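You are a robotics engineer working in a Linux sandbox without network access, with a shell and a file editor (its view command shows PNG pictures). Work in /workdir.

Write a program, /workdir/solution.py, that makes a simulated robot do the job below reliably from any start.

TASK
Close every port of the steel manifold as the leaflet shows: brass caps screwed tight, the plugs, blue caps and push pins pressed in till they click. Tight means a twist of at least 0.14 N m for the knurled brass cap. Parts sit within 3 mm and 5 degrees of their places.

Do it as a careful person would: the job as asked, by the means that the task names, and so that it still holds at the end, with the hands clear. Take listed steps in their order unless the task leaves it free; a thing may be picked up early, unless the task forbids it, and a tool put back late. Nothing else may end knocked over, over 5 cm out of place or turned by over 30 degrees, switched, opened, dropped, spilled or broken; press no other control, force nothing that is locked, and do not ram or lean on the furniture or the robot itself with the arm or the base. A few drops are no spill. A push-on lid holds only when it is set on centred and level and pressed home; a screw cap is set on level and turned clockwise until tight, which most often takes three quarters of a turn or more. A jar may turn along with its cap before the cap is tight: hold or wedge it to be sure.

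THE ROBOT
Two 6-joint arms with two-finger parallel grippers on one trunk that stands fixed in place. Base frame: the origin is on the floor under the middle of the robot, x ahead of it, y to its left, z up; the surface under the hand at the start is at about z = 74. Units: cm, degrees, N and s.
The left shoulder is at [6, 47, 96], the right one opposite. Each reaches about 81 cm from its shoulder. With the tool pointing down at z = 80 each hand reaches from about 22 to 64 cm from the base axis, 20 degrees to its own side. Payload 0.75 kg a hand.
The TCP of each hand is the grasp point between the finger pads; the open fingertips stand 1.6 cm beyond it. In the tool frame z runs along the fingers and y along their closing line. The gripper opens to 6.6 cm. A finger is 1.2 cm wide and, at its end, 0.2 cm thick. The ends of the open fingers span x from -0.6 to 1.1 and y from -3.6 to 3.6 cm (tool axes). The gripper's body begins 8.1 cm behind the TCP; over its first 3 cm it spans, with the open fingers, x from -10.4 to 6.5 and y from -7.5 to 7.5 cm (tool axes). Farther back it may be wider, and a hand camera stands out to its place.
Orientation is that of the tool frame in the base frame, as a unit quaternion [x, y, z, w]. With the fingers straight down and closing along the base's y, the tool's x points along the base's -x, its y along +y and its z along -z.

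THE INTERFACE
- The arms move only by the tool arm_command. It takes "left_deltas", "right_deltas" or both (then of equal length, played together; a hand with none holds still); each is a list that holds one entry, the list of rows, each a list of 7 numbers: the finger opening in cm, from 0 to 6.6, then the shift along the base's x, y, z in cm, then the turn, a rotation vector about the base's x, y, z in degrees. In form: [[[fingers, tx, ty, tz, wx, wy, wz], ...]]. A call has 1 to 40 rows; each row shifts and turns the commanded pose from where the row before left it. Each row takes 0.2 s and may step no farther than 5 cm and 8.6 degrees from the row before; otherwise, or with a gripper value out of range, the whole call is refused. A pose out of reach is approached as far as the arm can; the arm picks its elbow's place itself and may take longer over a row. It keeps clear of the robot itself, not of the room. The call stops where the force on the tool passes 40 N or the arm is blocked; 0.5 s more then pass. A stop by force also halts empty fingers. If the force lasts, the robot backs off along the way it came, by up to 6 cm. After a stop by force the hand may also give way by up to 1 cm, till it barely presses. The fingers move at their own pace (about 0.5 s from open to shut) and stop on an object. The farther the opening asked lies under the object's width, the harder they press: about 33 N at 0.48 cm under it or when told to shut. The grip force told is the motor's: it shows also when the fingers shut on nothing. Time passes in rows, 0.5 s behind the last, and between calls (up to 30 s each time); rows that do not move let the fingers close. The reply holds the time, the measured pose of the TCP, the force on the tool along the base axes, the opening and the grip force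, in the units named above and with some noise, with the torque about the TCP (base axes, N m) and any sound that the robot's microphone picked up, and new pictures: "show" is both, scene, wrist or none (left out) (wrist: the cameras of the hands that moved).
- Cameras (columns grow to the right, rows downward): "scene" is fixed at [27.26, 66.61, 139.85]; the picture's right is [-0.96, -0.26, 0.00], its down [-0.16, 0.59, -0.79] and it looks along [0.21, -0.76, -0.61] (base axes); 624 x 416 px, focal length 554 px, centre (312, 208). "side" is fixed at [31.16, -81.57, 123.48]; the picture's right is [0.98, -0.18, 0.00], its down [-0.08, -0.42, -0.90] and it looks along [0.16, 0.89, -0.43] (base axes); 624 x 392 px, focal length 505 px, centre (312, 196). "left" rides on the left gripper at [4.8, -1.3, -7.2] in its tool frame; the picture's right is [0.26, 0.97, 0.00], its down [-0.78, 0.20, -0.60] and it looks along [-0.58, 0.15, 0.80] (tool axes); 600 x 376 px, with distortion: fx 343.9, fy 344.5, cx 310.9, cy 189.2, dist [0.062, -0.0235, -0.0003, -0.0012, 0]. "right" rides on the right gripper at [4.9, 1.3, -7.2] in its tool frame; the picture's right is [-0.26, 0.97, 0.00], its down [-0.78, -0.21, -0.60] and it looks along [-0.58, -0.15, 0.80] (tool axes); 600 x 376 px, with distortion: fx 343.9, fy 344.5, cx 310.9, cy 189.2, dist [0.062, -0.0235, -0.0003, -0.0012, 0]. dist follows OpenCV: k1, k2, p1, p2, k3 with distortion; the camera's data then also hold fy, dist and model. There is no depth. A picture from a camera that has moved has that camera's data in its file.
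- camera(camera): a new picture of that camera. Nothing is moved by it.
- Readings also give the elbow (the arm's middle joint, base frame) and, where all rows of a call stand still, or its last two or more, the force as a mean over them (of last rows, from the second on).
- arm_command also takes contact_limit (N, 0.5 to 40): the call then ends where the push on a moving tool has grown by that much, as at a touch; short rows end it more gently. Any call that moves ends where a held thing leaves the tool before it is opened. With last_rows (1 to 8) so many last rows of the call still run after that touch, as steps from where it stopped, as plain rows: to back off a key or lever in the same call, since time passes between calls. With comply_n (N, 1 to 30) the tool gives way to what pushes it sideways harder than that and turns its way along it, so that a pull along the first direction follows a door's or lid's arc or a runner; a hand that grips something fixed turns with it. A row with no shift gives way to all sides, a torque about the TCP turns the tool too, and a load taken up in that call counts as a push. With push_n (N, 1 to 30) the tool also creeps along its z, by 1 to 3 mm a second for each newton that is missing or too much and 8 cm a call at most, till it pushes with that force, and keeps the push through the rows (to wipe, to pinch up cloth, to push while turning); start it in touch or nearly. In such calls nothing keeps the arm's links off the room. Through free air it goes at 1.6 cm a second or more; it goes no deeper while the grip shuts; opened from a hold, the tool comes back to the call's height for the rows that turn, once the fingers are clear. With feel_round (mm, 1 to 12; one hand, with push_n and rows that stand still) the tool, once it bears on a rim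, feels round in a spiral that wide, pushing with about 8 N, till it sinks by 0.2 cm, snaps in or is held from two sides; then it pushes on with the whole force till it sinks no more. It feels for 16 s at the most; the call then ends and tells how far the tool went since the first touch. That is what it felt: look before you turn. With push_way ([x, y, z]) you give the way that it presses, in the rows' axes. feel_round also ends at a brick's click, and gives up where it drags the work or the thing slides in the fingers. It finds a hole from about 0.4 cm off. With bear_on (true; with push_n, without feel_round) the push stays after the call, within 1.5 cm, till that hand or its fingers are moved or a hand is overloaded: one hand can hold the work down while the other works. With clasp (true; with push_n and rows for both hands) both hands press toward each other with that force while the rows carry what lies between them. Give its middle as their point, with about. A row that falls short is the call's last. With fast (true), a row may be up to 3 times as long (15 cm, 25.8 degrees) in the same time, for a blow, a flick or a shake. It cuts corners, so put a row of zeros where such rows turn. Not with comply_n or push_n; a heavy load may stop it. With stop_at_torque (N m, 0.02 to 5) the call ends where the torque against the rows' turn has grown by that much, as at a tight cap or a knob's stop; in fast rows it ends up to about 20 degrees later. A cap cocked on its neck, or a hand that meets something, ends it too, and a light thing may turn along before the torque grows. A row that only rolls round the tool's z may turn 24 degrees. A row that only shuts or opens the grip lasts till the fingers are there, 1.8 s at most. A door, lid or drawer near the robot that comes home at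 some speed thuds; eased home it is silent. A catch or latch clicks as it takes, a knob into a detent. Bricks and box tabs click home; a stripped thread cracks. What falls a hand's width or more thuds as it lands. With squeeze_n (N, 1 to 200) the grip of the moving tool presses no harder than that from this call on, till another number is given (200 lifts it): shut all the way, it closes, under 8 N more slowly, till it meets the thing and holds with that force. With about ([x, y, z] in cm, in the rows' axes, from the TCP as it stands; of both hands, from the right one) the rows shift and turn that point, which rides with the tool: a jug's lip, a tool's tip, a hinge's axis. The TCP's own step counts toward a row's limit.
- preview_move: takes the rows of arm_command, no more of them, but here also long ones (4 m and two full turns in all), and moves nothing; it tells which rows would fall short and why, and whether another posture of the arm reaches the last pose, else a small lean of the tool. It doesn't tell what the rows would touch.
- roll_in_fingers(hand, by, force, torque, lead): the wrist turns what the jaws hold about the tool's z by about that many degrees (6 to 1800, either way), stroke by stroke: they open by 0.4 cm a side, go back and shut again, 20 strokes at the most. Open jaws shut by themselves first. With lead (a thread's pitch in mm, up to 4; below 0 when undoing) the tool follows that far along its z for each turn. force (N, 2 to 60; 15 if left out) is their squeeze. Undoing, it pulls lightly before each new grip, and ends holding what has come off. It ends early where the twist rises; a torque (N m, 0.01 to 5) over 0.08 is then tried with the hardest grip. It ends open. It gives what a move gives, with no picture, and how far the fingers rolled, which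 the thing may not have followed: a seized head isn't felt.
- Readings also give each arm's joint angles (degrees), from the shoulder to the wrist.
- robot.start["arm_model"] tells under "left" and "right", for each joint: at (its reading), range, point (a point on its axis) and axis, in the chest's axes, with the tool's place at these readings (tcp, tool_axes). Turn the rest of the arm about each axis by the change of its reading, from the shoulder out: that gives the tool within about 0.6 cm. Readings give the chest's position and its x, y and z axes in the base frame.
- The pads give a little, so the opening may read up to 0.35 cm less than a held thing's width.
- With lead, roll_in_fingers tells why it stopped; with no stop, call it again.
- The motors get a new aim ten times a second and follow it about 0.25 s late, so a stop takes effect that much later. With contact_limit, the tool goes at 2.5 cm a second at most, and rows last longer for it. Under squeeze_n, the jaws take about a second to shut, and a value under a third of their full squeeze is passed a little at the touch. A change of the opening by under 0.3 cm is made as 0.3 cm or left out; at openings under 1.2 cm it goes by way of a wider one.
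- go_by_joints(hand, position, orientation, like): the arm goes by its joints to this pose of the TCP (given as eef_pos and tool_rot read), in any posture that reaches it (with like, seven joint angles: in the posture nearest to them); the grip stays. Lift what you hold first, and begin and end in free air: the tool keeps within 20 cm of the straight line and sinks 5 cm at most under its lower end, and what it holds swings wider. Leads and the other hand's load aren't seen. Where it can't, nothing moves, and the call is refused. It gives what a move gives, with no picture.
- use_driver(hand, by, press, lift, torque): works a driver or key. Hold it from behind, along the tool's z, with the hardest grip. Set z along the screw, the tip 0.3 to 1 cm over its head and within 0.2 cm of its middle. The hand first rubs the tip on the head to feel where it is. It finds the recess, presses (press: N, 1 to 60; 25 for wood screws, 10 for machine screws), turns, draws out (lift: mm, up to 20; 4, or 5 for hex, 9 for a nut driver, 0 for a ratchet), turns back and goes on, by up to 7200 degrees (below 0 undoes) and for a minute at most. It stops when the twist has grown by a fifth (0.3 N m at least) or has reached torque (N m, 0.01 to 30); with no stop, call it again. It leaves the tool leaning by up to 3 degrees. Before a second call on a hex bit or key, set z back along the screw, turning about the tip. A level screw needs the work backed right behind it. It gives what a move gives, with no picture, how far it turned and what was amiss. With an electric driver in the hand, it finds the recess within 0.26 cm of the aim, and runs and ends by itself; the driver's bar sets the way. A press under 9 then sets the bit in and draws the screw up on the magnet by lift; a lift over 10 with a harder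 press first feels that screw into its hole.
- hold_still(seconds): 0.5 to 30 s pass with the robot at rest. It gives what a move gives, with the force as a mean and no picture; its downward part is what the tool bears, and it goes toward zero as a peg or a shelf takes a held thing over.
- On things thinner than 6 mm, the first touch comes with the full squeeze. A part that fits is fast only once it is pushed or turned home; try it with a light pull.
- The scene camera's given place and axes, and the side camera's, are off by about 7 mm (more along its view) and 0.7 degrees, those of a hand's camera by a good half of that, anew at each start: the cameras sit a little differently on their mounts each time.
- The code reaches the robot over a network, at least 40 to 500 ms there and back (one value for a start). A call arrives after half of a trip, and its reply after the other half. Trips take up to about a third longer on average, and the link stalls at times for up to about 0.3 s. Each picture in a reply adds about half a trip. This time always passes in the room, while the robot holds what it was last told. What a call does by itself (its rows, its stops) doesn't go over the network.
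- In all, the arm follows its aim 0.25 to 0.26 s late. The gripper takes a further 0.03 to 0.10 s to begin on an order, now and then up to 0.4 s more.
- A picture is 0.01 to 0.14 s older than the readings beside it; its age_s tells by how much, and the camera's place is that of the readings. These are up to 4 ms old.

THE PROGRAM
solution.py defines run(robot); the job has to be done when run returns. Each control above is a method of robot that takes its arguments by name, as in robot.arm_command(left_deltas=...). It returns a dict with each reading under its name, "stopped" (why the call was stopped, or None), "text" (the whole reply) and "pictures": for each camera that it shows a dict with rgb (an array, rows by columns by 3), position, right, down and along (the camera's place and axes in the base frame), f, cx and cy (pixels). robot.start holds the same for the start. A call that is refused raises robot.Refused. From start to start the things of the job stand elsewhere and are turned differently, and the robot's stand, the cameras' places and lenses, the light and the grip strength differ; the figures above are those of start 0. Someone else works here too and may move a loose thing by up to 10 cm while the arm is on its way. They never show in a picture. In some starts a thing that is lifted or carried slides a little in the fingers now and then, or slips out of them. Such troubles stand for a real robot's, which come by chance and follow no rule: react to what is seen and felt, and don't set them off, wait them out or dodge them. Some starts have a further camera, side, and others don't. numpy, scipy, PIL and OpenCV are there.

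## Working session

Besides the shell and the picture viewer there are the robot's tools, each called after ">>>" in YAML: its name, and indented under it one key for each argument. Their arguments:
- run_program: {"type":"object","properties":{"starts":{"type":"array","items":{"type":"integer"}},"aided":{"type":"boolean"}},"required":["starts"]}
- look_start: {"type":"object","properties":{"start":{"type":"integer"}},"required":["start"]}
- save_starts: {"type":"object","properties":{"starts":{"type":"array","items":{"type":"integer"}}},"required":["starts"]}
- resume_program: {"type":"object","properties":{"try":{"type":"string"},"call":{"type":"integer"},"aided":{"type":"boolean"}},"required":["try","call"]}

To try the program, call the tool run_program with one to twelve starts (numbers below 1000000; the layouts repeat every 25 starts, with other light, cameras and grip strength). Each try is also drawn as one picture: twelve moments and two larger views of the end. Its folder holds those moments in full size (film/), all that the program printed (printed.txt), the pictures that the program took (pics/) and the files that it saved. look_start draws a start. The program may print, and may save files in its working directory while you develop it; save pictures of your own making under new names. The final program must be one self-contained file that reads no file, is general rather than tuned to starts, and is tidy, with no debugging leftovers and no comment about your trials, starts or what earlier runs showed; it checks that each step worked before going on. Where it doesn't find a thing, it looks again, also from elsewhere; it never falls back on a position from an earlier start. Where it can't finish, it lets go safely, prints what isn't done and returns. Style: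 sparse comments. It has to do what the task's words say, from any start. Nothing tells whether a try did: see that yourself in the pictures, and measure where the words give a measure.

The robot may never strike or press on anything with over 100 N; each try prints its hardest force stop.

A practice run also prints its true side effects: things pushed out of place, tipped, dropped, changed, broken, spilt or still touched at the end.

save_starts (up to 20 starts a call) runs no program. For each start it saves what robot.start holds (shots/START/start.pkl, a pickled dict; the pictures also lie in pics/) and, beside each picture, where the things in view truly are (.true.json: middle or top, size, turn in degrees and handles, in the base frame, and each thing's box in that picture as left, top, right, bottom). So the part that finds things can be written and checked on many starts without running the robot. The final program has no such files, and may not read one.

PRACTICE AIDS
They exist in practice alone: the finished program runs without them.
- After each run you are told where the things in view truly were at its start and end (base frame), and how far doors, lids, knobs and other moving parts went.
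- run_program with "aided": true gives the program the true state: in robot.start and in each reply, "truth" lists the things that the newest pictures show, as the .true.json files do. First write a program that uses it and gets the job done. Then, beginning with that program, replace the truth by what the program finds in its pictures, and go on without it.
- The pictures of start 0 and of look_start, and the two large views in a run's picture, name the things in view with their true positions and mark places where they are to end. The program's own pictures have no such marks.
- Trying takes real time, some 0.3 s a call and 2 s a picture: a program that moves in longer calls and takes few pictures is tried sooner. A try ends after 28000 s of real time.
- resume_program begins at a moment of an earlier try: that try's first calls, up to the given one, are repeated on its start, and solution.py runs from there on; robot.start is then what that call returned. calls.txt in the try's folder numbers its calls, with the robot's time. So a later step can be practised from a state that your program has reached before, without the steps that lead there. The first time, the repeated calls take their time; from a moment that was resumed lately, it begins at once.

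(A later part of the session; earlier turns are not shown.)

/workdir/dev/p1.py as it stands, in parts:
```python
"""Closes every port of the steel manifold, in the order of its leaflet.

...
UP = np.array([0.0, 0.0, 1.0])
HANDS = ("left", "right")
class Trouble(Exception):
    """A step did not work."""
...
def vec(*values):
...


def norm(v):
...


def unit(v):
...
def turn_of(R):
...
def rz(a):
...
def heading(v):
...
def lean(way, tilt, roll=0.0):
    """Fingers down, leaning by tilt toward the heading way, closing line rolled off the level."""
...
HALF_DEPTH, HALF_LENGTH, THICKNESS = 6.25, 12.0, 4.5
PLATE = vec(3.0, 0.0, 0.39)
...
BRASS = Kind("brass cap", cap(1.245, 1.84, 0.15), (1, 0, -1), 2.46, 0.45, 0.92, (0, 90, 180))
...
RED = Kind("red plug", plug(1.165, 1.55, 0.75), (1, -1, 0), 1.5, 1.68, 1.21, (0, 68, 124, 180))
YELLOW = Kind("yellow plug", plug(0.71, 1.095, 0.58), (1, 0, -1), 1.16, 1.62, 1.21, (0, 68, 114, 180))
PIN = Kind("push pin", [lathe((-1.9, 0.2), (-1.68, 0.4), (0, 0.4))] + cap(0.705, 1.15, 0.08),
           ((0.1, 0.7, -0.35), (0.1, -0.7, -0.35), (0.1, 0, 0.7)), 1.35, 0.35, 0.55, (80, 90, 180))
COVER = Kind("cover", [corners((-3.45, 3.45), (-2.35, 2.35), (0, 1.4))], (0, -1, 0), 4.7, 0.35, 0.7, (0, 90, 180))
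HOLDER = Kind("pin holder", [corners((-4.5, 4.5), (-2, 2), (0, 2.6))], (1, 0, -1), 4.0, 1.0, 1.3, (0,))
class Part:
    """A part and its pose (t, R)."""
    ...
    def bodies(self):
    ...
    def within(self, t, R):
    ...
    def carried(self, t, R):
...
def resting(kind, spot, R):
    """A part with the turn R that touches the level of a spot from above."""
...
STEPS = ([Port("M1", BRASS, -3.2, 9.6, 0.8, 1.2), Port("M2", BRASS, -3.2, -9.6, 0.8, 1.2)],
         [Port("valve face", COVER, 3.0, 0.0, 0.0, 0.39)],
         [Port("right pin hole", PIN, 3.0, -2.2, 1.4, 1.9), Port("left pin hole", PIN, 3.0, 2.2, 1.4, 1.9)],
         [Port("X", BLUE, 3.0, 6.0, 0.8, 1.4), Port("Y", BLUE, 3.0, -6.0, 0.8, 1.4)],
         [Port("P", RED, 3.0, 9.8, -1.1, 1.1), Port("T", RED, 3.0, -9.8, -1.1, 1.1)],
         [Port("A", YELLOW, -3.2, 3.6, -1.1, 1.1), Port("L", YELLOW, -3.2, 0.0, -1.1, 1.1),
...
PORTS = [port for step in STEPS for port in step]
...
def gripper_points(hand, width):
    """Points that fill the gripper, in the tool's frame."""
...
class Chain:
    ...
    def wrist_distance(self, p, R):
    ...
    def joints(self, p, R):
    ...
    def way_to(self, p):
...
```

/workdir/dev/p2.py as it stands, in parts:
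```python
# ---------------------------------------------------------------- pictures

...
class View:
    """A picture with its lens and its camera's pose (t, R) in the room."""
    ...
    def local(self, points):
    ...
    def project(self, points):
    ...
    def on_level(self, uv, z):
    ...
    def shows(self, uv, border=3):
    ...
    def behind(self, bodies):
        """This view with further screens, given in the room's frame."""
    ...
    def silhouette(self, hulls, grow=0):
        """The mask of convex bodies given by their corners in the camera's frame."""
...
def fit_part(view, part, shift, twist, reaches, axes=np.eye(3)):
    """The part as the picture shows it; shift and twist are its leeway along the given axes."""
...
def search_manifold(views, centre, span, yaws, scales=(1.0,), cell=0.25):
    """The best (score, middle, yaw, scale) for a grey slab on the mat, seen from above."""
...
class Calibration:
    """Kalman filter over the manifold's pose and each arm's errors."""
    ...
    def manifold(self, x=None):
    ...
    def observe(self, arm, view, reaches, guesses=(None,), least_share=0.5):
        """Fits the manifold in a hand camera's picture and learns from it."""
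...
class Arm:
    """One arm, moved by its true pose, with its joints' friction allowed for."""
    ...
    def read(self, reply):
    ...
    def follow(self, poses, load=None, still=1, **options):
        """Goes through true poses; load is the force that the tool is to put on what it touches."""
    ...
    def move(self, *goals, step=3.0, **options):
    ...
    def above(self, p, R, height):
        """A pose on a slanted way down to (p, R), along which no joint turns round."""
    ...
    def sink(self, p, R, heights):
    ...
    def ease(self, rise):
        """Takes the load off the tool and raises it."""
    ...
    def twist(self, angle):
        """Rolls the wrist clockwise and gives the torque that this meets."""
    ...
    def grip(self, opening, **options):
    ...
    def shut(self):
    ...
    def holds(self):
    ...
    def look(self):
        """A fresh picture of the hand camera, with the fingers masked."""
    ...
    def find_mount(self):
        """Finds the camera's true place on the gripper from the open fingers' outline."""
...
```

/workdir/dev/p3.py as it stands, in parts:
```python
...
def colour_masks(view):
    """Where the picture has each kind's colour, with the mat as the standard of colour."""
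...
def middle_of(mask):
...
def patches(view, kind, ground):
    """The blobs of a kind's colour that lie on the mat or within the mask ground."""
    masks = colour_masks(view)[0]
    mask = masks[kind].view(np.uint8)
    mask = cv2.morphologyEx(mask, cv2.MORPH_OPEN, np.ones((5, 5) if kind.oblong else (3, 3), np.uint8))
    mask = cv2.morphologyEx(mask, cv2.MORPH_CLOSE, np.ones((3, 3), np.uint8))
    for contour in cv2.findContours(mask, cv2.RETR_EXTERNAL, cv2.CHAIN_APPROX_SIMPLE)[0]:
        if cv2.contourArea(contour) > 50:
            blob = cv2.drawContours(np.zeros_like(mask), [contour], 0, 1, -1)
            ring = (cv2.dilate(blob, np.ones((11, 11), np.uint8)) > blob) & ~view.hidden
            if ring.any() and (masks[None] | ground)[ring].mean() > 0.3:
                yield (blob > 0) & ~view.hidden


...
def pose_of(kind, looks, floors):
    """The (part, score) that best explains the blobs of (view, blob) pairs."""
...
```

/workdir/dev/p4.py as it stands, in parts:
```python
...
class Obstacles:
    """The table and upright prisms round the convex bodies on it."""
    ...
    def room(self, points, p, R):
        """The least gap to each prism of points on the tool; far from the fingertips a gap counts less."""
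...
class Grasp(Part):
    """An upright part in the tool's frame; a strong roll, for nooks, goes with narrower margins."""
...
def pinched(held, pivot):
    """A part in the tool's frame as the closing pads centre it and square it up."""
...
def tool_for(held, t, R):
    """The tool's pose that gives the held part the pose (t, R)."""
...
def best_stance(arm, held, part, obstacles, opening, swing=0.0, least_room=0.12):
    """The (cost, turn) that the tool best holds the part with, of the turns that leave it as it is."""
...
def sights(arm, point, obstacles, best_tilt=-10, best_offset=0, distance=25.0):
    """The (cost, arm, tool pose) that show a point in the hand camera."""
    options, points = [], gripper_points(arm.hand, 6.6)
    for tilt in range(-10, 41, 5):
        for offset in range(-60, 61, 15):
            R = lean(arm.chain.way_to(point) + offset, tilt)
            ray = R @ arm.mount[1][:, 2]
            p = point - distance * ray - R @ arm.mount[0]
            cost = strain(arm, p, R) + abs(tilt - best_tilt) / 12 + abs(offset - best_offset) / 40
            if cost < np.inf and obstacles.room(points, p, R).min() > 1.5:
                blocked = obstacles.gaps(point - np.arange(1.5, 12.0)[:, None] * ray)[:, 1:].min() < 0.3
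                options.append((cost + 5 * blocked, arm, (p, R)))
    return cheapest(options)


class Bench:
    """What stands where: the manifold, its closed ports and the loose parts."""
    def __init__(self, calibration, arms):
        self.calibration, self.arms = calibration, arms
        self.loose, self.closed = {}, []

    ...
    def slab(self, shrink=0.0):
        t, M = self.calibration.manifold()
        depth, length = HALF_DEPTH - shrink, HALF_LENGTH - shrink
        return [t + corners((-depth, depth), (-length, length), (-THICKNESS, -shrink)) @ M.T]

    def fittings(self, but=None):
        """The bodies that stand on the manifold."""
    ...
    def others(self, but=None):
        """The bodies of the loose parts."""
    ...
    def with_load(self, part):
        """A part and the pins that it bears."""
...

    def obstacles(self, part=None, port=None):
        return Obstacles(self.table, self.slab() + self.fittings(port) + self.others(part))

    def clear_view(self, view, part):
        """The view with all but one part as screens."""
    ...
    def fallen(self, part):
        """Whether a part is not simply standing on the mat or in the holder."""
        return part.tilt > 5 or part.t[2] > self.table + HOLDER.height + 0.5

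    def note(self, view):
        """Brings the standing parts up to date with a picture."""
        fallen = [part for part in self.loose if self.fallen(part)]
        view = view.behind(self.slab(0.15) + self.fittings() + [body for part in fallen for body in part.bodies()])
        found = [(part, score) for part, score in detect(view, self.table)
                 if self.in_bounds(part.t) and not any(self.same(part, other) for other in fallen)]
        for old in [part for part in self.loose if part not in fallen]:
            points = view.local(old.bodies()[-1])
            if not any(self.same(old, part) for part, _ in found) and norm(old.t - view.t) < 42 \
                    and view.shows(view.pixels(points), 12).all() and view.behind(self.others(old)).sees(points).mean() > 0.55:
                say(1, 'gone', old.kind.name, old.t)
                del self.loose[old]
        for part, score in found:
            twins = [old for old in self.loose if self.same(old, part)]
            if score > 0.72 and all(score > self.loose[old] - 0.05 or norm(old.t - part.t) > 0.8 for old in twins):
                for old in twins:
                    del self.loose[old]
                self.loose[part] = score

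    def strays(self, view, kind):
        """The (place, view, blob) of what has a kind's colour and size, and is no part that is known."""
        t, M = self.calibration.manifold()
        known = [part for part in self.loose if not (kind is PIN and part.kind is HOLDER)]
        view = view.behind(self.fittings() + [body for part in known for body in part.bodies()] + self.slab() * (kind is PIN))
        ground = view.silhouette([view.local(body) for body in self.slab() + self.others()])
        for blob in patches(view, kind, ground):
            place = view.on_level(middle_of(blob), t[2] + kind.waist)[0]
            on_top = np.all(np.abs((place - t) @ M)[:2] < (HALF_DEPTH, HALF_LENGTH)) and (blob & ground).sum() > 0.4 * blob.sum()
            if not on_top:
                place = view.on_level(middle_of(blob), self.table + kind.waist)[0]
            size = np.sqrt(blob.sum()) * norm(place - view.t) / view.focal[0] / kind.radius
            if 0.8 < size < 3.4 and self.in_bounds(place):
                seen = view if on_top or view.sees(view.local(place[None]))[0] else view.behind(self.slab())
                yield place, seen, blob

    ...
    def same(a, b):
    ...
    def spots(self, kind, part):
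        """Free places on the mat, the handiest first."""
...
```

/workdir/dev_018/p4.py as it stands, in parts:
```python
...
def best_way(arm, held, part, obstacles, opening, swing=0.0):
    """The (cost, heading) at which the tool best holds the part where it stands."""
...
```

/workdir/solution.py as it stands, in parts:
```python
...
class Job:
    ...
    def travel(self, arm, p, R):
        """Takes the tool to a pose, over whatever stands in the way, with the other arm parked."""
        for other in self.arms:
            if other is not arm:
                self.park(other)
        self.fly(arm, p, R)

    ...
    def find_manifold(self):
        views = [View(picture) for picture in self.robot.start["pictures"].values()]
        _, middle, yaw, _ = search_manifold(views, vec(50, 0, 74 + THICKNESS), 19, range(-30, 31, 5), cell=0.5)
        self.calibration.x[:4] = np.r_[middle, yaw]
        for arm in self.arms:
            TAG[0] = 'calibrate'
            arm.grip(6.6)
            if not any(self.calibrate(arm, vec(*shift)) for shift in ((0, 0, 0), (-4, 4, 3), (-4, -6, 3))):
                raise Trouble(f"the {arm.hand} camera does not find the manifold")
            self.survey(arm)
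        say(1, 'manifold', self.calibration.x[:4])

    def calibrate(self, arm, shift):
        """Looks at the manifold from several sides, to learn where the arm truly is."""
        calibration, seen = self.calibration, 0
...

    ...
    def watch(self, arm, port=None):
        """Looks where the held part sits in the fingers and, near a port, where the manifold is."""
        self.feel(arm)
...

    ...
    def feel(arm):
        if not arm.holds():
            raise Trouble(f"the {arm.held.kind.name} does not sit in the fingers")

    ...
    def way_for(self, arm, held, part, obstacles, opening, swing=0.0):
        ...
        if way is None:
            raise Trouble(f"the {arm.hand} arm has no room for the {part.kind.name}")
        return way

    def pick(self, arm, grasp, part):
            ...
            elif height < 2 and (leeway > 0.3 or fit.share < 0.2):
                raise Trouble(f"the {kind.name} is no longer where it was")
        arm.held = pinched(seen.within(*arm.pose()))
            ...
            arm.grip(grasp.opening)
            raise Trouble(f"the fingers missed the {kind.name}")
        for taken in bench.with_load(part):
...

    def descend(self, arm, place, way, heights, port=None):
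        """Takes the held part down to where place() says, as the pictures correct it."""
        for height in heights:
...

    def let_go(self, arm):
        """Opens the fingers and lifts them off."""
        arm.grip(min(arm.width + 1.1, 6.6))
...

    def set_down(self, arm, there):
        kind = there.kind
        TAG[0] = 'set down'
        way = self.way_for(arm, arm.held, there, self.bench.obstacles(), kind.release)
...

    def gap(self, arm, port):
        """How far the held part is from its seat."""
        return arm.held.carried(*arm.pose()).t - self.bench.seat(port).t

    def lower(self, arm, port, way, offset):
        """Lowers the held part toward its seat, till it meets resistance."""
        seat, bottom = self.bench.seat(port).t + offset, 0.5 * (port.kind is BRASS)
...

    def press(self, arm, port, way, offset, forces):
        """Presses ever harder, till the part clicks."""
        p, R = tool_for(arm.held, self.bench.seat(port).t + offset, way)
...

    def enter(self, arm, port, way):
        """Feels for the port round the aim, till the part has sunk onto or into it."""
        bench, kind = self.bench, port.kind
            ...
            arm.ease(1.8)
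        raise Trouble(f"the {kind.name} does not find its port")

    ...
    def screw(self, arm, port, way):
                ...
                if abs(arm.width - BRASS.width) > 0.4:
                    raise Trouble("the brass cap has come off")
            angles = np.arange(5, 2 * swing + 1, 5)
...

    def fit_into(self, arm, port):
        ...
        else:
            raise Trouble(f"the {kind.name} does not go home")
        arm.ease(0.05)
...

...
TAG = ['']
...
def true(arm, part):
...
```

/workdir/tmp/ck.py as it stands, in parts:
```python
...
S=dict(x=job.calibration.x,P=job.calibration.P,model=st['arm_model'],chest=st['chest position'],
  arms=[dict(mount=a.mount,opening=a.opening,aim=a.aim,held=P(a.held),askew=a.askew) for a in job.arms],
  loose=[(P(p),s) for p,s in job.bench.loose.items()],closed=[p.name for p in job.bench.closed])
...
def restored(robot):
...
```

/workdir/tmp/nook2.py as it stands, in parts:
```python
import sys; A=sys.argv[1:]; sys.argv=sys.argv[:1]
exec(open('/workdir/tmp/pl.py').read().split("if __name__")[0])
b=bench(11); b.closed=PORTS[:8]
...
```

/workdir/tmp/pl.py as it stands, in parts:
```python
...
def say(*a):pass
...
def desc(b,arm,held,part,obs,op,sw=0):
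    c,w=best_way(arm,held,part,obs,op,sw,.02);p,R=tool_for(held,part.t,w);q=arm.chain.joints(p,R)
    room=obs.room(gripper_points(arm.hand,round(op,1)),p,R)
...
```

View /workdir/tmp/a.png

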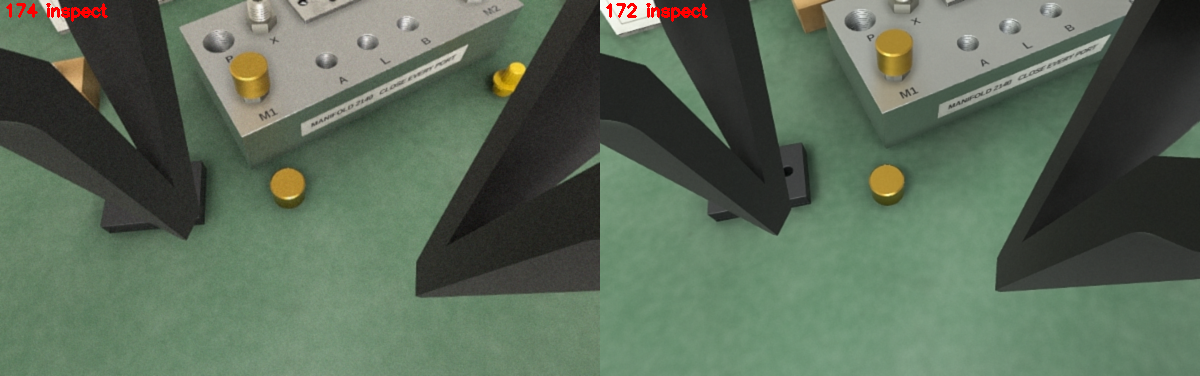

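```bash
cd /workdir; cp -r dev dev_023; python3 - <<'E'
import re
s=open('dev/p4.py').read()
old=s[s.index("        for old in [part for part in self.loose if part not in fallen]:"):s.index("        for part, score in found:\n            twins")]
new='''        masks = colour_masks(view)[0]
        for old in [part for part in self.loose if part not in fallen]:
            whole = view.silhouette([view.local(body) for body in old.bodies()[old.kind is PIN:]])
            shape, bare = whole & ~view.hidden, masks[None] | masks[HOLDER] & (old.kind is PIN)
            if not any(self.same(old, part) for part, _ in found) and norm(old.t - view.t) < 42 \\
                    and view.shows(view.project(old.middle), 12) and (shape & bare).sum() > 0.45 * whole.sum():
                say(1, 'gone', old.kind.name, old.t)
                del self.loose[old]
'''
s=s.replace(old,new)
s=s.replace("""            if score > 0.72 and all(score""","""            if score > 0.72 and (twins or part.kind not in self.lost) \\
                    and all(score""")
s=s.replace("self.loose, self.closed = {}, []","self.loose, self.closed, self.lost = {}, [], []")
open('dev/p4.py','w').write(s)
E
cat > dev/p5.py <<'E'


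# ---------------------------------------------------------------- the job

# For the left arm, mirrored for the right: (place from the manifold's middle, tilt, swing).
CALIBRATION_POSES = (((-12, 8, 15), 0, 0), ((-8, 4, 13), 15, 0), ((-6, 2, 10), 15, 20), ((-3, 3, 7), 22, 0),
                     ((-4, 10, 8), 32, -10), ((-3, 3, 6), 40, -15))
# For the left arm, mirrored for the right: (place, heading, tilt).
SURVEY_POSES = (((44, 32, 100), -5, -10), ((50, 20, 99), -35, -5), ((28, 18, 100), -25, -5), ((26, 7, 100), -15, -5),
                ((26, 34, 100), -10, -5))
SURVEY_SHIFTS = ((0, 0, 0), (6, -5, -3), (1, 7, 2))
PARKED = (32, 40, 100)
# Aims round a port: away from the shoulder, and sideways.
SEARCH = ((0, 0), (-0.2, 0), (0.2, 0), (0, 0.2), (0, -0.2), (-0.45, 0), (0.45, 0))
PITCH = 0.21


class Job:
    def __init__(self, robot):
        self.robot = robot
        self.calibration = Calibration()
        self.arms = [Arm(robot, hand, self.calibration) for hand in HANDS]
        self.bench = Bench(self.calibration, self.arms)
        self.borrowed = None

    # ------------------------------------------------------------ getting about

    def travel(self, arm, p, R):
        """Takes the tool to a pose, over whatever stands in the way, with the other arm parked."""
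        for other in self.arms:
            if other is not arm:
                self.park(other)
        self.fly(arm, p, R)

    def park(self, arm):
        p = vec(*PARKED) * arm.mirror
        if norm(arm.pose()[0] - p) > 5:
            self.fly(arm, p, lean(arm.chain.way_to(p), 0))

    def fly(self, arm, p, R):
        bench, start = self.bench, arm.pose()
        obstacles = Obstacles(bench.table + 2.6, bench.slab() + bench.fittings() + bench.others())
        points = np.concatenate([gripper_points(arm.hand, round(arm.width, 1))] + (arm.held.bodies() if arm.held else []))
        for level in np.arange(min(start[0][2], p[2]), 112, 1.0):
            ends = [(vec(*t[:2], max(t[2], level)), turned) for t, turned in (start, (p, R))]
            a, b = (arm.chain.joints(*end) for end in ends)
            poses = [arm.chain.pose(q) for q in np.linspace(a, b, int(np.abs(b - a).max() / 4) + 2)]
            if all(obstacles.room(points, *pose).min() > 1.2 for pose in poses):
                break
        if ends[0][0][2] > start[0][2] + 0.2:
            arm.move(ends[0], step=1.5)
        arm.move(*poses[1:], step=4.0)
        if ends[1][0][2] > p[2] + 0.2:
            arm.move((p, R), step=1.5)

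    # ------------------------------------------------------------ looking

    def find_manifold(self):
        views = [View(picture) for picture in self.robot.start["pictures"].values()]
        _, middle, yaw, _ = search_manifold(views, vec(50, 0, 74 + THICKNESS), 19, range(-30, 31, 5), cell=0.5)
        self.calibration.x[:4] = np.r_[middle, yaw]
        for arm in self.arms:
            TAG[0] = 'calibrate'
            arm.grip(6.6)
            if not any(self.calibrate(arm, vec(*shift)) for shift in ((0, 0, 0), (-4, 4, 3), (-4, -6, 3))):
                raise Trouble(f"the {arm.hand} camera does not find the manifold")
            for view in self.survey(arm):
                self.bench.note(view)
        say(1, 'manifold', self.calibration.x[:4])

    def calibrate(self, arm, shift):
        """Looks at the manifold from several sides, to learn where the arm truly is."""
        calibration, seen = self.calibration, 0
        for place, tilt, swing in CALIBRATION_POSES:
            t, M = calibration.manifold()
            p = t + (place + shift) * arm.mirror
            R = lean(arm.chain.way_to(p) + swing * arm.mirror[1], tilt)
            p -= unit(p - arm.chain.shoulder) * max(arm.chain.wrist_distance(p, R) - 58, 0)
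            self.travel(arm, p, R)
            if not seen and not arm.find_mount():
                continue
            view, guesses = arm.look(), [None]
            if not seen:
                _, middle, yaw, scale = search_manifold([view], t, 9, calibration.x[3] + np.arange(-12, 13, 2),
                                                        (0.9, 0.95, 1, 1.05, 1.1))
                middle = view.t + (middle - view.t) / scale
                guesses = [np.r_[M.T @ (middle - t) + (x, y, 0), 0, 0, yaw - calibration.x[3]]
                           for x in (0, -1, 1) for y in (0, -1, 1)]
            seen += calibration.observe(arm, view.behind(self.bench.fittings()) if seen else view,
                                        (14, 10, 6, 4, 3, 2), guesses, 0.68)
        return seen >= 4

    def look_from(self, arm, pose):
        arm.opening = 6.6
        self.travel(arm, *pose)
        return arm.look()

    def survey(self, arm, shift=(0, 0, 0)):
        """Yields views of one side of the bench."""
        for place, way, tilt in SURVEY_POSES:
            TAG[0] = 'survey'
            yield self.look_from(arm, ((vec(*place) + shift) * arm.mirror, lean(way * arm.mirror[1], tilt)))

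    def look_at(self, arms, point, *wishes):
        """A view of a place on the bench, or None if no arm can take one."""
        TAG[0] = 'inspect'
        obstacles = self.bench.obstacles(next((part for part in self.bench.loose if norm(part.middle - point) < 0.1), None))
        for arm in arms:
            for _, pose in sights(arm, point, obstacles, *wishes):
                return self.look_from(arm, pose)
        return None

    def inspect(self, arm, part):
        """Gives a standing part as a fresh look shows it, if it is still there."""
        bench, view = self.bench, self.look_at([arm], part.middle)
        if view:
            bench.note(view)
        part = next((new for new in bench.loose if new.kind is part.kind and norm(new.t - part.t) < 1.2), None)
        if part and view and part.kind is PIN:
            seen, fit = fit_part(bench.clear_view(view, part), part, (0.5, 0.5, 0.02), (0.01,) * 3, (8, 5, 3, 2))
            say(1, 'pin', fit.hits, fit.share, fit.x[:3], true(arm, seen))
            if fit.share > 0.6:
                part.t = seen.t
        return part

    def examine(self, arms, kind, point):
        """Looks at a stray from three sides; if it is a part of that kind, notes how it lies."""
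        bench, looks = self.bench, []
        for tilt, offset in ((-10, 0), (15, -50), (15, 50), (0, -25), (0, 25)):
            view = self.look_at(arms, point, tilt, offset, 20) if len(looks) < 3 else None
            near = [stray for stray in bench.strays(view, kind) if norm(stray[0] - point) < 5] if view else []
            if near:
                point, *look = max(near, key=lambda stray: stray[2].sum())
                looks.append(look)
        if len(looks) < 2:
            return False
        part, score = pose_of(kind, looks, bench.floors())
        say(0, 'examined', kind.name, len(looks), score, part.t, part.tilt, heading(part.R[:, 2]), true(self.last, part))
        if score > 0.7:
            bench.loose[part] = score
        return score > 0.7

    def search(self, kind, point=None, shift=(0, 0, 0)):
        """Looks for a part that is not known: round a point, if one is given, then all over the bench."""
        bench, tried = self.bench, []

        def by_reach(place):
            return sorted(self.arms, key=lambda arm: norm(place - arm.chain.shoulder))

        def views():
            for wishes in () if point is None else ((-10, 0, 28), (0, -45, 32), (0, 45, 32)):
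                yield self.look_at(by_reach(point), point, *wishes)
            for arm in self.arms if point is None else by_reach(point):
                yield from self.survey(arm, shift)

        for view in filter(None, views()):
            known = [part for part in bench.loose if part.kind is kind]
            bench.note(view)
            if kind not in bench.lost and sum(part.kind is kind for part in bench.loose) > len(known):
                return
            for place, _, _ in list(bench.strays(view, kind)):
                if all(norm(place - other) > 2.5 for other in tried):
                    tried.append(place)
                    if self.examine(by_reach(place), kind, place):
                        if kind in bench.lost:
                            bench.lost.remove(kind)
                        return

    def watch(self, arm, port=None):
        """Looks where the held part sits in the fingers and, near a port, where the manifold is."""
        self.feel(arm)
        view, (p, R) = arm.look(), arm.pose()
        askew = 0.3 + 25 * abs(arm.grasp.R[1, 2])
        for leeway, reaches in ((1, (6, 4, 3, 2)), (2.5, (20, 12, 6, 3, 2))):
            seen, fit = fit_part(view, arm.held.carried(p, R), leeway * vec(0.15, 0.03, 0.15),
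                                 leeway * vec(askew, 4, askew), reaches, R)
            if fit.share > 0.6 and fit.hits > 20:
                arm.held = seen.within(p, R)
                break
        say(1, 'held', leeway, fit.hits, fit.share, fit.x, 'at', seen.t, true(arm, seen))
        if port:
            self.calibration.observe(arm, view.behind(self.bench.fittings() + arm.held.carried(p, R).bodies()), (6, 4, 3, 2))

    @staticmethod
    def feel(arm):
        if not arm.holds():
            raise Trouble(f"the {arm.held.kind.name} does not sit in the fingers")

    # ------------------------------------------------------------ handling

    @staticmethod
    def stance(arm, held, part, obstacles, opening, swing=0.0):
        R = best_stance(arm, held, part, obstacles, opening, swing, 0.02)[1]
        if R is None:
            raise Trouble(f"the {arm.hand} arm has no room for the {part.kind.name}")
        return R

    def pick(self, arm, grasp, part):
        bench, kind = self.bench, part.kind
        TAG[0] = 'pick ' + kind.name
        seen, leeway = Part(kind, part.t, self.stance(arm, grasp, part, bench.obstacles(part), grasp.opening)), 0.5
        arm.opening, yaw = grasp.opening, 10 if kind.oblong or 5 < part.tilt < 175 else 0.01
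        self.travel(arm, *arm.above(*tool_for(grasp, seen.t, seen.R), 5))
        for height in (3.2, 1.7, 0.7, 0):
            arm.sink(*tool_for(grasp, seen.t, seen.R), [height])
            view = bench.clear_view(arm.look(), part)
            if height > 2 and not view.shows(view.project(seen.bodies()[-1])).all():
                continue
            new, fit = fit_part(view, Part(kind, (*seen.t[:2], part.t[2]), seen.R), (leeway, leeway, 0.06),
                                (0.01, 0.01, yaw * leeway), (20, 12, 6, 3, 2) if leeway > 0.3 else (8, 5, 3, 2))
            say(1, 'sink', height, fit.hits, fit.share, fit.x, 'at', new.t, true(arm, new))
            if fit.share > (0.5 if leeway > 0.3 else 0.4) and fit.hits >= 15:
                seen, leeway = new, leeway / 2.5
            elif height < 2 and (leeway > 0.3 or fit.share < 0.2):
                raise Trouble(f"the {kind.name} is no longer where it was")
        arm.held, arm.grasp = pinched(seen.within(*arm.pose()), grasp.pivot), grasp
        arm.shut()
        say(1, 'gripped', arm.width, 'off', arm.held.t - grasp.t, turn_of(arm.held.R @ grasp.R.T))
        if not arm.holds():
            arm.held = None
            arm.grip(grasp.opening)
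            raise Trouble(f"the fingers missed the {kind.name}")
        bench.forget(part)
        p, R = arm.pose()
        arm.move((p + 3 * UP, R), step=0.6)
        self.watch(arm)

    def descend(self, arm, place, R, heights, port=None):
        """Takes the held part down to where place() says, as the pictures correct it."""
        for height in heights:
            arm.sink(*tool_for(arm.held, place(), R), [height])
            self.watch(arm, port)
        arm.sink(*tool_for(arm.held, place(), R), [0])

    @staticmethod
    def let_go(arm):
        """Opens the fingers and lifts them off."""
        arm.held = None
        arm.grip(min(arm.width + 1.1, 6.6))
        p, R = arm.pose()
        arm.move((p + 2.2 * UP, R), step=0.5)

    def set_down(self, arm, there):
        """Sets the held part down and looks how it has come to rest."""
        bench, kind = self.bench, there.kind
        TAG[0] = 'set down'
        R = self.stance(arm, arm.held, there, bench.obstacles(), arm.grasp.width + 1)
        self.travel(arm, *arm.above(*tool_for(arm.held, there.t, R), 4.4))
        self.descend(arm, lambda: there.t, R, (2.5, 1, 0.4))
        arm.move(tool_for(arm.held, there.t - 0.1 * UP, R), still=2)
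        self.let_go(arm)
        if isinstance(arm.grasp, Clasp) or there.tilt > 5:
            bench.lost.append(kind)
        self.search(kind, there.middle)

    def gap(self, arm, port):
        """How far the held part is from its seat."""
        return arm.held.carried(*arm.pose()).t - self.bench.seat(port).t

    def lower(self, arm, port, R, offset):
        """Lowers the held part toward its seat, till it meets resistance."""
        seat, bottom = self.bench.seat(port).t + offset, 0.5 * (port.kind is BRASS)
        for level in np.linspace(port.depth, bottom, int((port.depth - bottom) / 0.36) + 2)[1:]:
            arm.move(tool_for(arm.held, seat + level * UP, R), still=2)
            say(1, 'lower', level, self.gap(arm, port), arm.sounds)
            if self.gap(arm, port)[2] > level + 0.3:
                break

    def press(self, arm, port, R, offset, forces):
        """Presses ever harder, till the part clicks."""
        p, tool = tool_for(arm.held, self.bench.seat(port).t + offset, R)
        for force in forces:
            if "snap" not in arm.sounds:
                arm.follow([(vec(*p[:2], arm.pose()[0][2] - 0.05), tool)], load=-force * UP, still=3)
                say(1, 'press', force, self.gap(arm, port), arm.sounds, arm.stopped)
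                self.feel(arm)
                if arm.stopped:
                    break

    def enter(self, arm, port, R):
        """Feels for the port round the aim, till the part has sunk onto or into it."""
        bench, kind = self.bench, port.kind
        outward = rz(arm.chain.way_to(bench.seat(port).t))
        self.travel(arm, *arm.above(*tool_for(arm.held, bench.seat(port).t + port.depth * UP, R), 4.4))
        for k, (ahead, aside) in enumerate(SEARCH):
            offset = outward @ vec(ahead, aside, 0)
            self.descend(arm, lambda: bench.seat(port).t + offset + port.depth * UP, R,
                         (1.1, 0.4) if k else (3.2, 2, 1, 0.4), port)
            say(1, 'entry', self.gap(arm, port))
            arm.sounds = ""
            self.lower(arm, port, R, offset)
            self.press(arm, port, R, offset, (2, 5, 8) if kind in (RED, YELLOW) else (2, 5))
            if self.gap(arm, port)[2] < max(port.depth - 0.38, 0.22):
                return
            say(0, 'missed', port.name, self.gap(arm, port))
            arm.ease(1.8)
        raise Trouble(f"the {kind.name} does not find its port")

    def screw(self, arm, port, R):
        """Turns the cap home in strokes that swing the leaning tool round its axis; tells whether it took."""
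        seat, grasp, swing, twists = self.bench.seat(port).t, arm.held, port.swing, []
        height = float(np.clip(self.gap(arm, port)[2] - 0.1, 0.4, 0.7))

        def pose(angle, lift=0.0):
            return tool_for(grasp, seat + max(height + lift, 0) * UP, rz(angle) @ R)

        for stroke in range(24):
            if stroke:
                arm.held = None
                arm.grip(BRASS.width + 1.2)
                arm.move(*[pose(swing * share, lift) for share, lift in ((-1, 0.5), (-0.5, 0.8), (0, 1), (0.5, 1), (1.1, 1))])
                arm.sink(*pose(swing), (0.4, 0))
                arm.shut()
                if abs(arm.width - BRASS.width) > 0.4:
                    raise Trouble("the brass cap has come off")
            arm.follow([pose(swing - angle, -PITCH * angle / 360) for angle in np.arange(5, 2 * swing + 1, 5)],
                       still=2, stop_at_torque=0.35)
            gap = grasp.carried(*arm.pose()).t - seat
            if not stroke and (gap[2] > port.depth - 0.35 or norm(gap[:2]) > 0.45):
                return False
            twists.append(0.35 if arm.stopped else arm.twist(8))
            height = max(height - PITCH * swing / 180, 0)
            say(1, 'stroke', stroke, twists[-1], gap, arm.force, arm.stopped)
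            if height < 0.05 and min(twists[-3:]) > max(np.median(twists[:6]) + 0.1, 0.18):
                return True
        say(0, 'NOT TIGHT', np.array(twists))
        self.bench.doubts.append(f"the brass cap on {port.name} was not felt to be tight")
        return True

    def seated(self, arm, port):
        """Looks whether the part that was let go sits in its place."""
        bench, seat = self.bench, self.bench.seat(port)
        for _ in range(2):
            view = arm.look().behind(bench.slab() + bench.fittings(port))
            seen, fit = fit_part(view, seat, (0.06, 0.06, 0.35), (1, 1, 1), (12, 6, 3, 2))
            say(1, 'SEATED', port.name, fit.hits, fit.share, fit.x[:3], true(arm, seen))
            if fit.share > 0.5 and norm(seen.t - seat.t) < 0.25:
                return True
            p, R = arm.pose()
            arm.opening = 6.6
            arm.move((p + 2 * UP, R), step=1.0)
            self.calibration.observe(arm, arm.look().behind(bench.fittings() + seat.bodies()), (6, 4, 3, 2))
        return False

    def fit_into(self, arm, port):
        bench, kind = self.bench, port.kind
        TAG[0] = 'fit ' + port.name
        for attempt in range(3):
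            R = self.stance(arm, arm.held, bench.seat(port), bench.obstacles(None, port), kind.width + 1, port.swing)
            self.enter(arm, port, rz(port.swing) @ R)
            if kind not in (BRASS, COVER):
                self.press(arm, port, R, np.zeros(3), range(8, 28 + 3 * attempt, 3))
            if kind is COVER or (self.screw(arm, port, R) if kind is BRASS else "snap" in arm.sounds):
                break
            say(0, 'again', port.name, self.gap(arm, port))
            arm.ease(2.5)
            self.watch(arm)
        else:
            raise Trouble(f"the {kind.name} does not go home")
        arm.ease(0.05)
        self.let_go(arm)
        if not self.seated(arm, port):
            if kind is COVER:
                raise Trouble("the cover does not lie flat")
            say(0, 'NOT SEATED', port.name)
            bench.doubts.append(f"the {kind.name} at {port.name} was not seen to sit in its place")
        bench.closed.append(port)

    def recover(self, arm, part):
        """Frees the fingers after a mishap and looks where the part has got to."""
        bench, (p, R) = self.bench, arm.pose()
        say(0, 'recover', arm.hand, p, arm.width)
        bench.forget(part)
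        if arm.held and arm.width > 0.4:
            arm.ease(2.5)
            seen = arm.held.carried(p, R)
            turned = seen.R if seen.tilt > 20 else rz(heading(seen.R[:, 0]))
            return self.set_down(arm, resting(part.kind, bench.spots(part.kind, None)[0], turned))
        arm.held = None
        arm.grip(min(arm.width + 1.1, 6.6) if arm.opening == 0 else arm.opening)
        arm.ease(3)
        bench.lost.append(part.kind)
        self.search(part.kind, vec(*p[:2], bench.floor_at(p) + 1))

    # ------------------------------------------------------------ the steps

    def persist(self, kind, planner, last_step):
        """Carries out the planner's moves, mending what goes wrong, till the last step is done."""
        bench, searches, trouble = self.bench, 0, Trouble(f"no {kind.name} is found within reach")
        for _ in range(12):
            plan = planner()
            if plan is None:
                say(0, 'no plan', kind.name, [(p.t, round(p.tilt)) for p in self.bench.loose if p.kind is kind])
                if searches == len(SURVEY_SHIFTS):
                    break
                self.search(HOLDER if kind is PIN and not bench.holder() else kind, shift=SURVEY_SHIFTS[searches])
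                searches += 1
                continue
            cost, arm, grasp, part, there = plan
            say(1, 'PLAN', kind.name, cost, arm.hand, np.degrees(np.arccos(-grasp.R[2, 2])), part.t, there and (there.t, there.tilt))
            try:
                if not bench.fallen(part):
                    part = self.inspect(arm, part)
                    if part is None:
                        continue
                if part.kind is HOLDER and not self.borrowed:
                    self.borrowed = arm, grasp, part
                self.pick(arm, grasp, part)
                if there is None:
                    return last_step(arm)
                self.set_down(arm, there)
            except Trouble as new:
                say(0, 'TROUBLE', new)
                trouble = new
                self.recover(arm, part)
        raise trouble

    def close(self, port):
        self.persist(port.kind, lambda: self.bench.plan(port), lambda arm: self.fit_into(arm, port))

    def put_back(self):
        """Returns the pins' holder to where it stood."""
        arm, grasp, home = self.borrowed

        def planner():
            holder = self.bench.holder()
            return holder and (0, arm, grasp, holder, None)

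        self.persist(HOLDER, planner, lambda arm: self.set_down(arm, home))
        self.borrowed = None


def main(robot):
    job = Job(robot)
    job.find_manifold()
    say(1, [(p.kind.name, p.t, round(s, 2)) for p, s in job.bench.loose.items()])
    for step in STEPS:
        for port in step:
            job.close(port)
        if job.borrowed:
            job.put_back()
    for arm in job.arms:
        job.park(arm)
    say(0, 'doubts', job.bench.doubts)
E
python3 - <<'E'
s=open('/workdir/dev/p4.py').read()
s=s.replace("self.loose, self.closed, self.lost = {}, [], []","self.loose, self.closed, self.lost, self.doubts = {}, [], [], []")
s=s.replace('''"""The (cost, arm, tool pose) that show a point in the hand camera."""''','''"""The (cost, tool pose) that show a point in the hand camera."""''')
s=s.replace("options.append((cost + 5 * blocked, arm, (p, R)))","options.append((cost + 5 * blocked, (p, R)))")
s=s.replace('''    def obstacles(self, part=None, port=None):''','''    def holder(self):
        return next((part for part in self.loose if part.kind is HOLDER), None)

    def forget(self, part):
        for gone in self.with_load(part):
            self.loose.pop(gone, None)

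    def over_manifold(self, point):
        t, M = self.calibration.manifold()
        return bool(np.all(np.abs((point - t) @ M)[:2] < (HALF_DEPTH, HALF_LENGTH)))

    def floor_at(self, point):
        return self.table + THICKNESS * self.over_manifold(point)

    def floors(self):
        """The levels that a part can come to rest on."""
        top = self.table + THICKNESS
        return [self.table, self.table + COVER.height, self.table + HOLDER.height, top, top + PLATE[2], top + COVER.height]

    def obstacles(self, part=None, port=None):''')
s=s.replace('''        t, M = self.calibration.manifold()
        known = [part''','''        known = [part''')
s=s.replace('''            place = view.on_level(middle_of(blob), t[2] + kind.waist)[0]
            on_top = np.all(np.abs((place - t) @ M)[:2] < (HALF_DEPTH, HALF_LENGTH)) and (blob & ground).sum() > 0.4 * blob.sum()
''','''            place = view.on_level(middle_of(blob), self.table + THICKNESS + kind.waist)[0]
            on_top = self.over_manifold(place) and (blob & ground).sum() > 0.4 * blob.sum()
''')
s=s.replace("return part.tilt > 5 or part.t[2] > self.table + HOLDER.height + 0.5","return part.tilt > 5 or part.t[2] > self.table + HOLDER.height * (part.kind is PIN) + 0.6")
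open('/workdir/dev/p4.py','w').write(s)
s=open('/workdir/dev/p5.py').read()
s=s.replace("true(self.last, part))","true(arms[0], part))")
open('/workdir/dev/p5.py','w').write(s)
s=open('/workdir/tmp/pl.py').read()
s=s.replace("c,w=best_way(arm,held,part,obs,op,sw,.02);p,R=tool_for(held,part.t,w)","c,w=best_stance(arm,held,part,obs,op,sw,.02);p,R=tool_for(held,part.t,w);w=heading(w[:,0])")
open('/workdir/tmp/pl.py','w').write(s)
s=open('/workdir/tmp/ck.py').read()
s=s.replace(",askew=a.askew","")
open('/workdir/tmp/ck.py','w').write(s)
E
dev/mk p1.py p2.py p3.py p4.py p5.py; python3 -m pyflakes solution.py 2>&1 | head; time python3 tmp/pl.py 0 10 11 18
```

```text
python3.13: No module named pyflakes
0 M1:l12 M2:r24 va:l41r7[12] ri:l40 le:l36 X:l40 Y:r32 P>r32 P:l24 T>r50r18[16] T:r24 A:r36 L:r28 B:r24 13s
10 M1:l32 M2>l12 M2:r12 va>l16[13] va:r36 ri>l36[9] ri:r24 le:r28 X:r36 Y:r16 P>r20 P:l36 T:r28 A:r20 L:r20 B:r36 22s
11 M1:l12 M2>l12 M2:r16 va:l41r7[12] ri:l40 le:l32 X:l36 Y:r28 P>r44 P:l24 T>r46r24[38] T:r24 A:l36 L:r28 B:r24 18s
18 M1:l12 M2:r36 va:l41r7[12] ri:l40 le:l36 X>r8 X:l28 Y:r32 P>r28 P:l24 T:r52[14] A:r36 L:r28 B:r36 19s
real	1m12.099s
user	1m3.521s
sys	0m8.253s
```

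```bash
cd /workdir; tmp/sd 19_100 55 75; python3 tmp/cl.py 19_100 66 69; python3 tmp/ck.py 19_100 68; cat > dev/x1.py <<'E'

def main(robot):
    job=restored(robot);arm=job.arms[0];arm.grasp=Grasp(BRASS,12)
    job.recover(arm,Part(BRASS,(0,0,0)))
    for port in PORTS[:2]:job.close(port)
    say(0,'doubts',job.bench.doubts,job.bench.lost)
E
dev/mk p1.py p2.py p3.py p4.py p5.py state.py x1.py
```

```text
[56] sink 3.2 71 0.76 [0.04 -0.08 0.01 -0. -0. 0.] at [48.25 23.12 73.98] TRUE-me [0. -0.02 -0.03] z[74.0, 75.8] yaw -63.0 tilt 0
[58] sink 1.7 76 0.77 [-0.02 0.02 0.03 -0. -0. -0.] at [48.23 23.14 74.] TRUE-me [0.02 -0.03 -0.05] z[74.0, 75.8] yaw -63.0 tilt 0
[60] sink 0.7 71 0.68 [-0.02 0. 0.03 -0. -0. 0.] at [48.21 23.14 74.] TRUE-me [0.04 -0.04 -0.05] z[74.0, 75.8] yaw -63.0 tilt 0
[62] sink 0 72 0.68 [0. 0.02 0.05 -0. -0. -0.] at [48.22 23.16 74.01] TRUE-me [0.03 -0.05 -0.07] z[74.0, 75.8] yaw -63.0 tilt 0
[64] gripped 2.41 off [-0.12 0. 0.06] [-0.01 -0.1 -0.03]
[66] held 1 49 0.61 [0.01 -0. -0.02 -0. -1.6 -0.] at [48.39 22.96 77.23] TRUE-me [0.09 -0.07 -0.08] z[77.2, 79.0] yaw -63.0 tilt 0
[68] TROUBLE M1 the left arm was stopped: stopped in row 8 (left hand): the held thing left the tool
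[68] recover left [52.02 15.73 84.14] 0.0
[73] after ['TRUE-me [1.83 6.89 -10.19] z[74.0, 75.8] yaw -4.0 tilt 180']
[73] PLAN M1 1.88 left 12.0 [35.65 11.2 73.97] None
66 pick brass cap left t 120.5 rows 1 p [48.3, 22.6, 79.38] w 2.41 23.3 F [0.5, 0.1, -6.4]  
67 fit M1 left t 121.7 rows 2 p [48.49, 22.47, 80.59] w 2.41 23.0 F [-0.5, 0.3, -6.0]  
68 fit M1 left t 124.5 rows 14 p [52.09, 15.33, 84.0] w 0.0 17.9 F [0.2, -0.4, -1.1]  stopped in row 8 (left hand): the held thing left the tool; the commanded pose is now the measured one
69 fit M1 left t 125.9 rows 3 p [52.05, 15.33, 83.98] w 1.11 0.0 F [-3.7, 2.2, -1.1]  
['main', 'close', 'recover', 'grip', 'send', 'call'] []
```

>>> resume_program:
  try: "019_start100"
  call: 68
  aided: true

```text
start 100: the program ran to its end; ended at 903 s after 361 calls; force stops 0; side effects: none; picture: runs/024_start100/film.png
truly, at the start (base frame, cm): valve face cover middle [59.0, 23.6, 74.7], turned -94.0 degrees; large port plug middle [68.7, -9.1, 75.3], turned -77.0 degrees; large port plug middle [68.7, -19.7, 75.3], turned -106.0 degrees; small port plug middle [54.7, -17.3, 75.3], turned -106.0 degrees; small port plug middle [60.0, -24.0, 75.3], turned -63.0 degrees; small port plug middle [58.0, -33.4, 75.3], turned -85.0 degrees; thread cap middle [41.6, -13.2, 74.8], turned -110.0 degrees; thread cap middle [49.0, -28.6, 74.8], turned -75.0 degrees; knurled brass cap middle [35.6, 11.0, 74.9], turned -79.0 degrees; knurled brass cap middle [48.2, 23.0, 74.9], turned -63.0 degrees; push pin middle [67.0, 28.2, 76.2], turned -80.0 degrees; push pin middle [67.8, 23.9, 76.2], turned -80.0 degrees; steel manifold middle [55.7, 1.0, 77.3], turned -90.0 degrees; push pin holder middle [67.4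, 26.0, 75.3], turned -80.0 degrees
truly, at the end (base frame, cm): valve face cover middle [59.0, 23.6, 74.7], turned -94.0 degrees; large port plug middle [68.7, -9.1, 75.3], turned -77.0 degrees; large port plug middle [68.7, -19.7, 75.3], turned -106.0 degrees; small port plug middle [54.7, -17.3, 75.3], turned -106.0 degrees; small port plug middle [60.0, -24.0, 75.3], turned -63.0 degrees; small port plug middle [58.0, -33.4, 75.3], turned -85.0 degrees; thread cap middle [41.6, -13.2, 74.8], turned -110.0 degrees; thread cap middle [49.0, -28.6, 74.8], turned -75.0 degrees; knurled brass cap middle [52.5, 10.6, 80.2], turned -22.0 degrees; knurled brass cap middle [52.5, -8.6, 80.2], turned 179.0 degrees; push pin middle [67.0, 28.2, 76.2], turned -80.0 degrees; push pin middle [67.8, 23.9, 76.2], turned -80.0 degrees; steel manifold middle [55.7, 1.0, 77.3], turned -90.0 degrees; leaflet middle [82.3, -2.0, 87.3], turned -88.0 degrees; push pin holder middle [67.4, 26.0, 75.3], turned -80.0 degrees; penetrating oil can middle [87.7, -35.0, 82.1], turned -80.0 degrees
[0] recover left [52.02 15.73 84.14] 0.0
[11] examined brass cap 3 0.85 [53.79 22.64 75.81] 180.0 180.0 TRUE-me [ 0.06 -0.02 -0.02] z[74.0, 75.8] yaw -4.0 tilt 180
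[49] examined brass cap 3 0.86 [35.23 -1.23 75.21] 90.0 -120.0 TRUE-me [0.05 0.09 0.05] z[73.5, 77.0] yaw -30.0 tilt 90
[84] examined brass cap 3 0.91 [39.19 -4.38 73.97] 0.0 0.0 TRUE-me [ 0.04  0.05 -0.02] z[74.0, 75.8] yaw 147.0 tilt 0
[361] doubts [] []
calls 361 cpu 17
```

```bash
cd /workdir; tmp/sd 24 0 400 'bore|pose|PLAN|gripped|SEATED'; tmp/sd 24 0 400 stroke | awk '{printf "%s ", $4} END {print ""}'; python3 tmp/lg.py 24 4 0.5 1-90
```

```text
[11] pose 73.64 73.97 (0, np.int64(0)) 0.85 0 0.85
[11] bore 0.89 0.19
[11] bore 0.65 0.27
[11] bore 0.61 0.34
[11] PLAN brass cap 4.88 left 145.0 [53.79 22.64 75.81] (array([35.46, -1.2 , 75.21]), 90.0)
[24] gripped 2.37 off [0.07 -0. 0.04] [0.09 0.14 -0.13]
[49] pose 74.12 73.97 (240, np.int64(90)) 0.86 90 0.86
[49] bore 0.43 0.04
[49] bore 0.75 0.03
[49] bore 0.67 0.03
[49] PLAN brass cap 12.71 right 65.0 [35.23 -1.23 75.21] (array([39.05, -4.31, 74.39]), 19.999999999999993)
[60] gripped 2.41 off [0.06 0. -0.] [0.23 0.05 -0.11]
[84] pose 73.73 73.97 (8, np.int64(0)) 0.91 0 0.91
[84] bore 0.88 0.01
[84] bore 0.7 0.01
[84] bore 0.63 0.03
[84] PLAN brass cap 1.88 left 12.0 [35.7 11.03 73.97] None
[98] gripped 2.41 off [0.02 0. 0.] [0.08 0.04 0.38]
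[218] SEATED M1 75 0.79 [-0.01 -0.05 0.02] TRUE-me [0.01 0.05 -0.04] z[79.3, 81.1] yaw -22.0 tilt 0
[218] PLAN brass cap 2.37 right 16.0 [39.19 -4.38 73.97] None
[233] gripped 2.41 off [0.03 -0. -0.01] [0.01 -0.38 0.03]
[361] SEATED M2 75 0.74 [0.04 -0.04 0.02] TRUE-me [-0.04 0.04 -0.04] z[79.3, 81.1] yaw 179.0 tilt 0
0.16 0.2 0.13 0.2 0.15 0.16 0.14 0.15 0.18 0.15 0.32 0.3 0.32 0.19 0.12 0.19 0.15 0.18 0.21 0.19 0.19 0.19 0.22 0.29 0.39 0.46 0.45 
```

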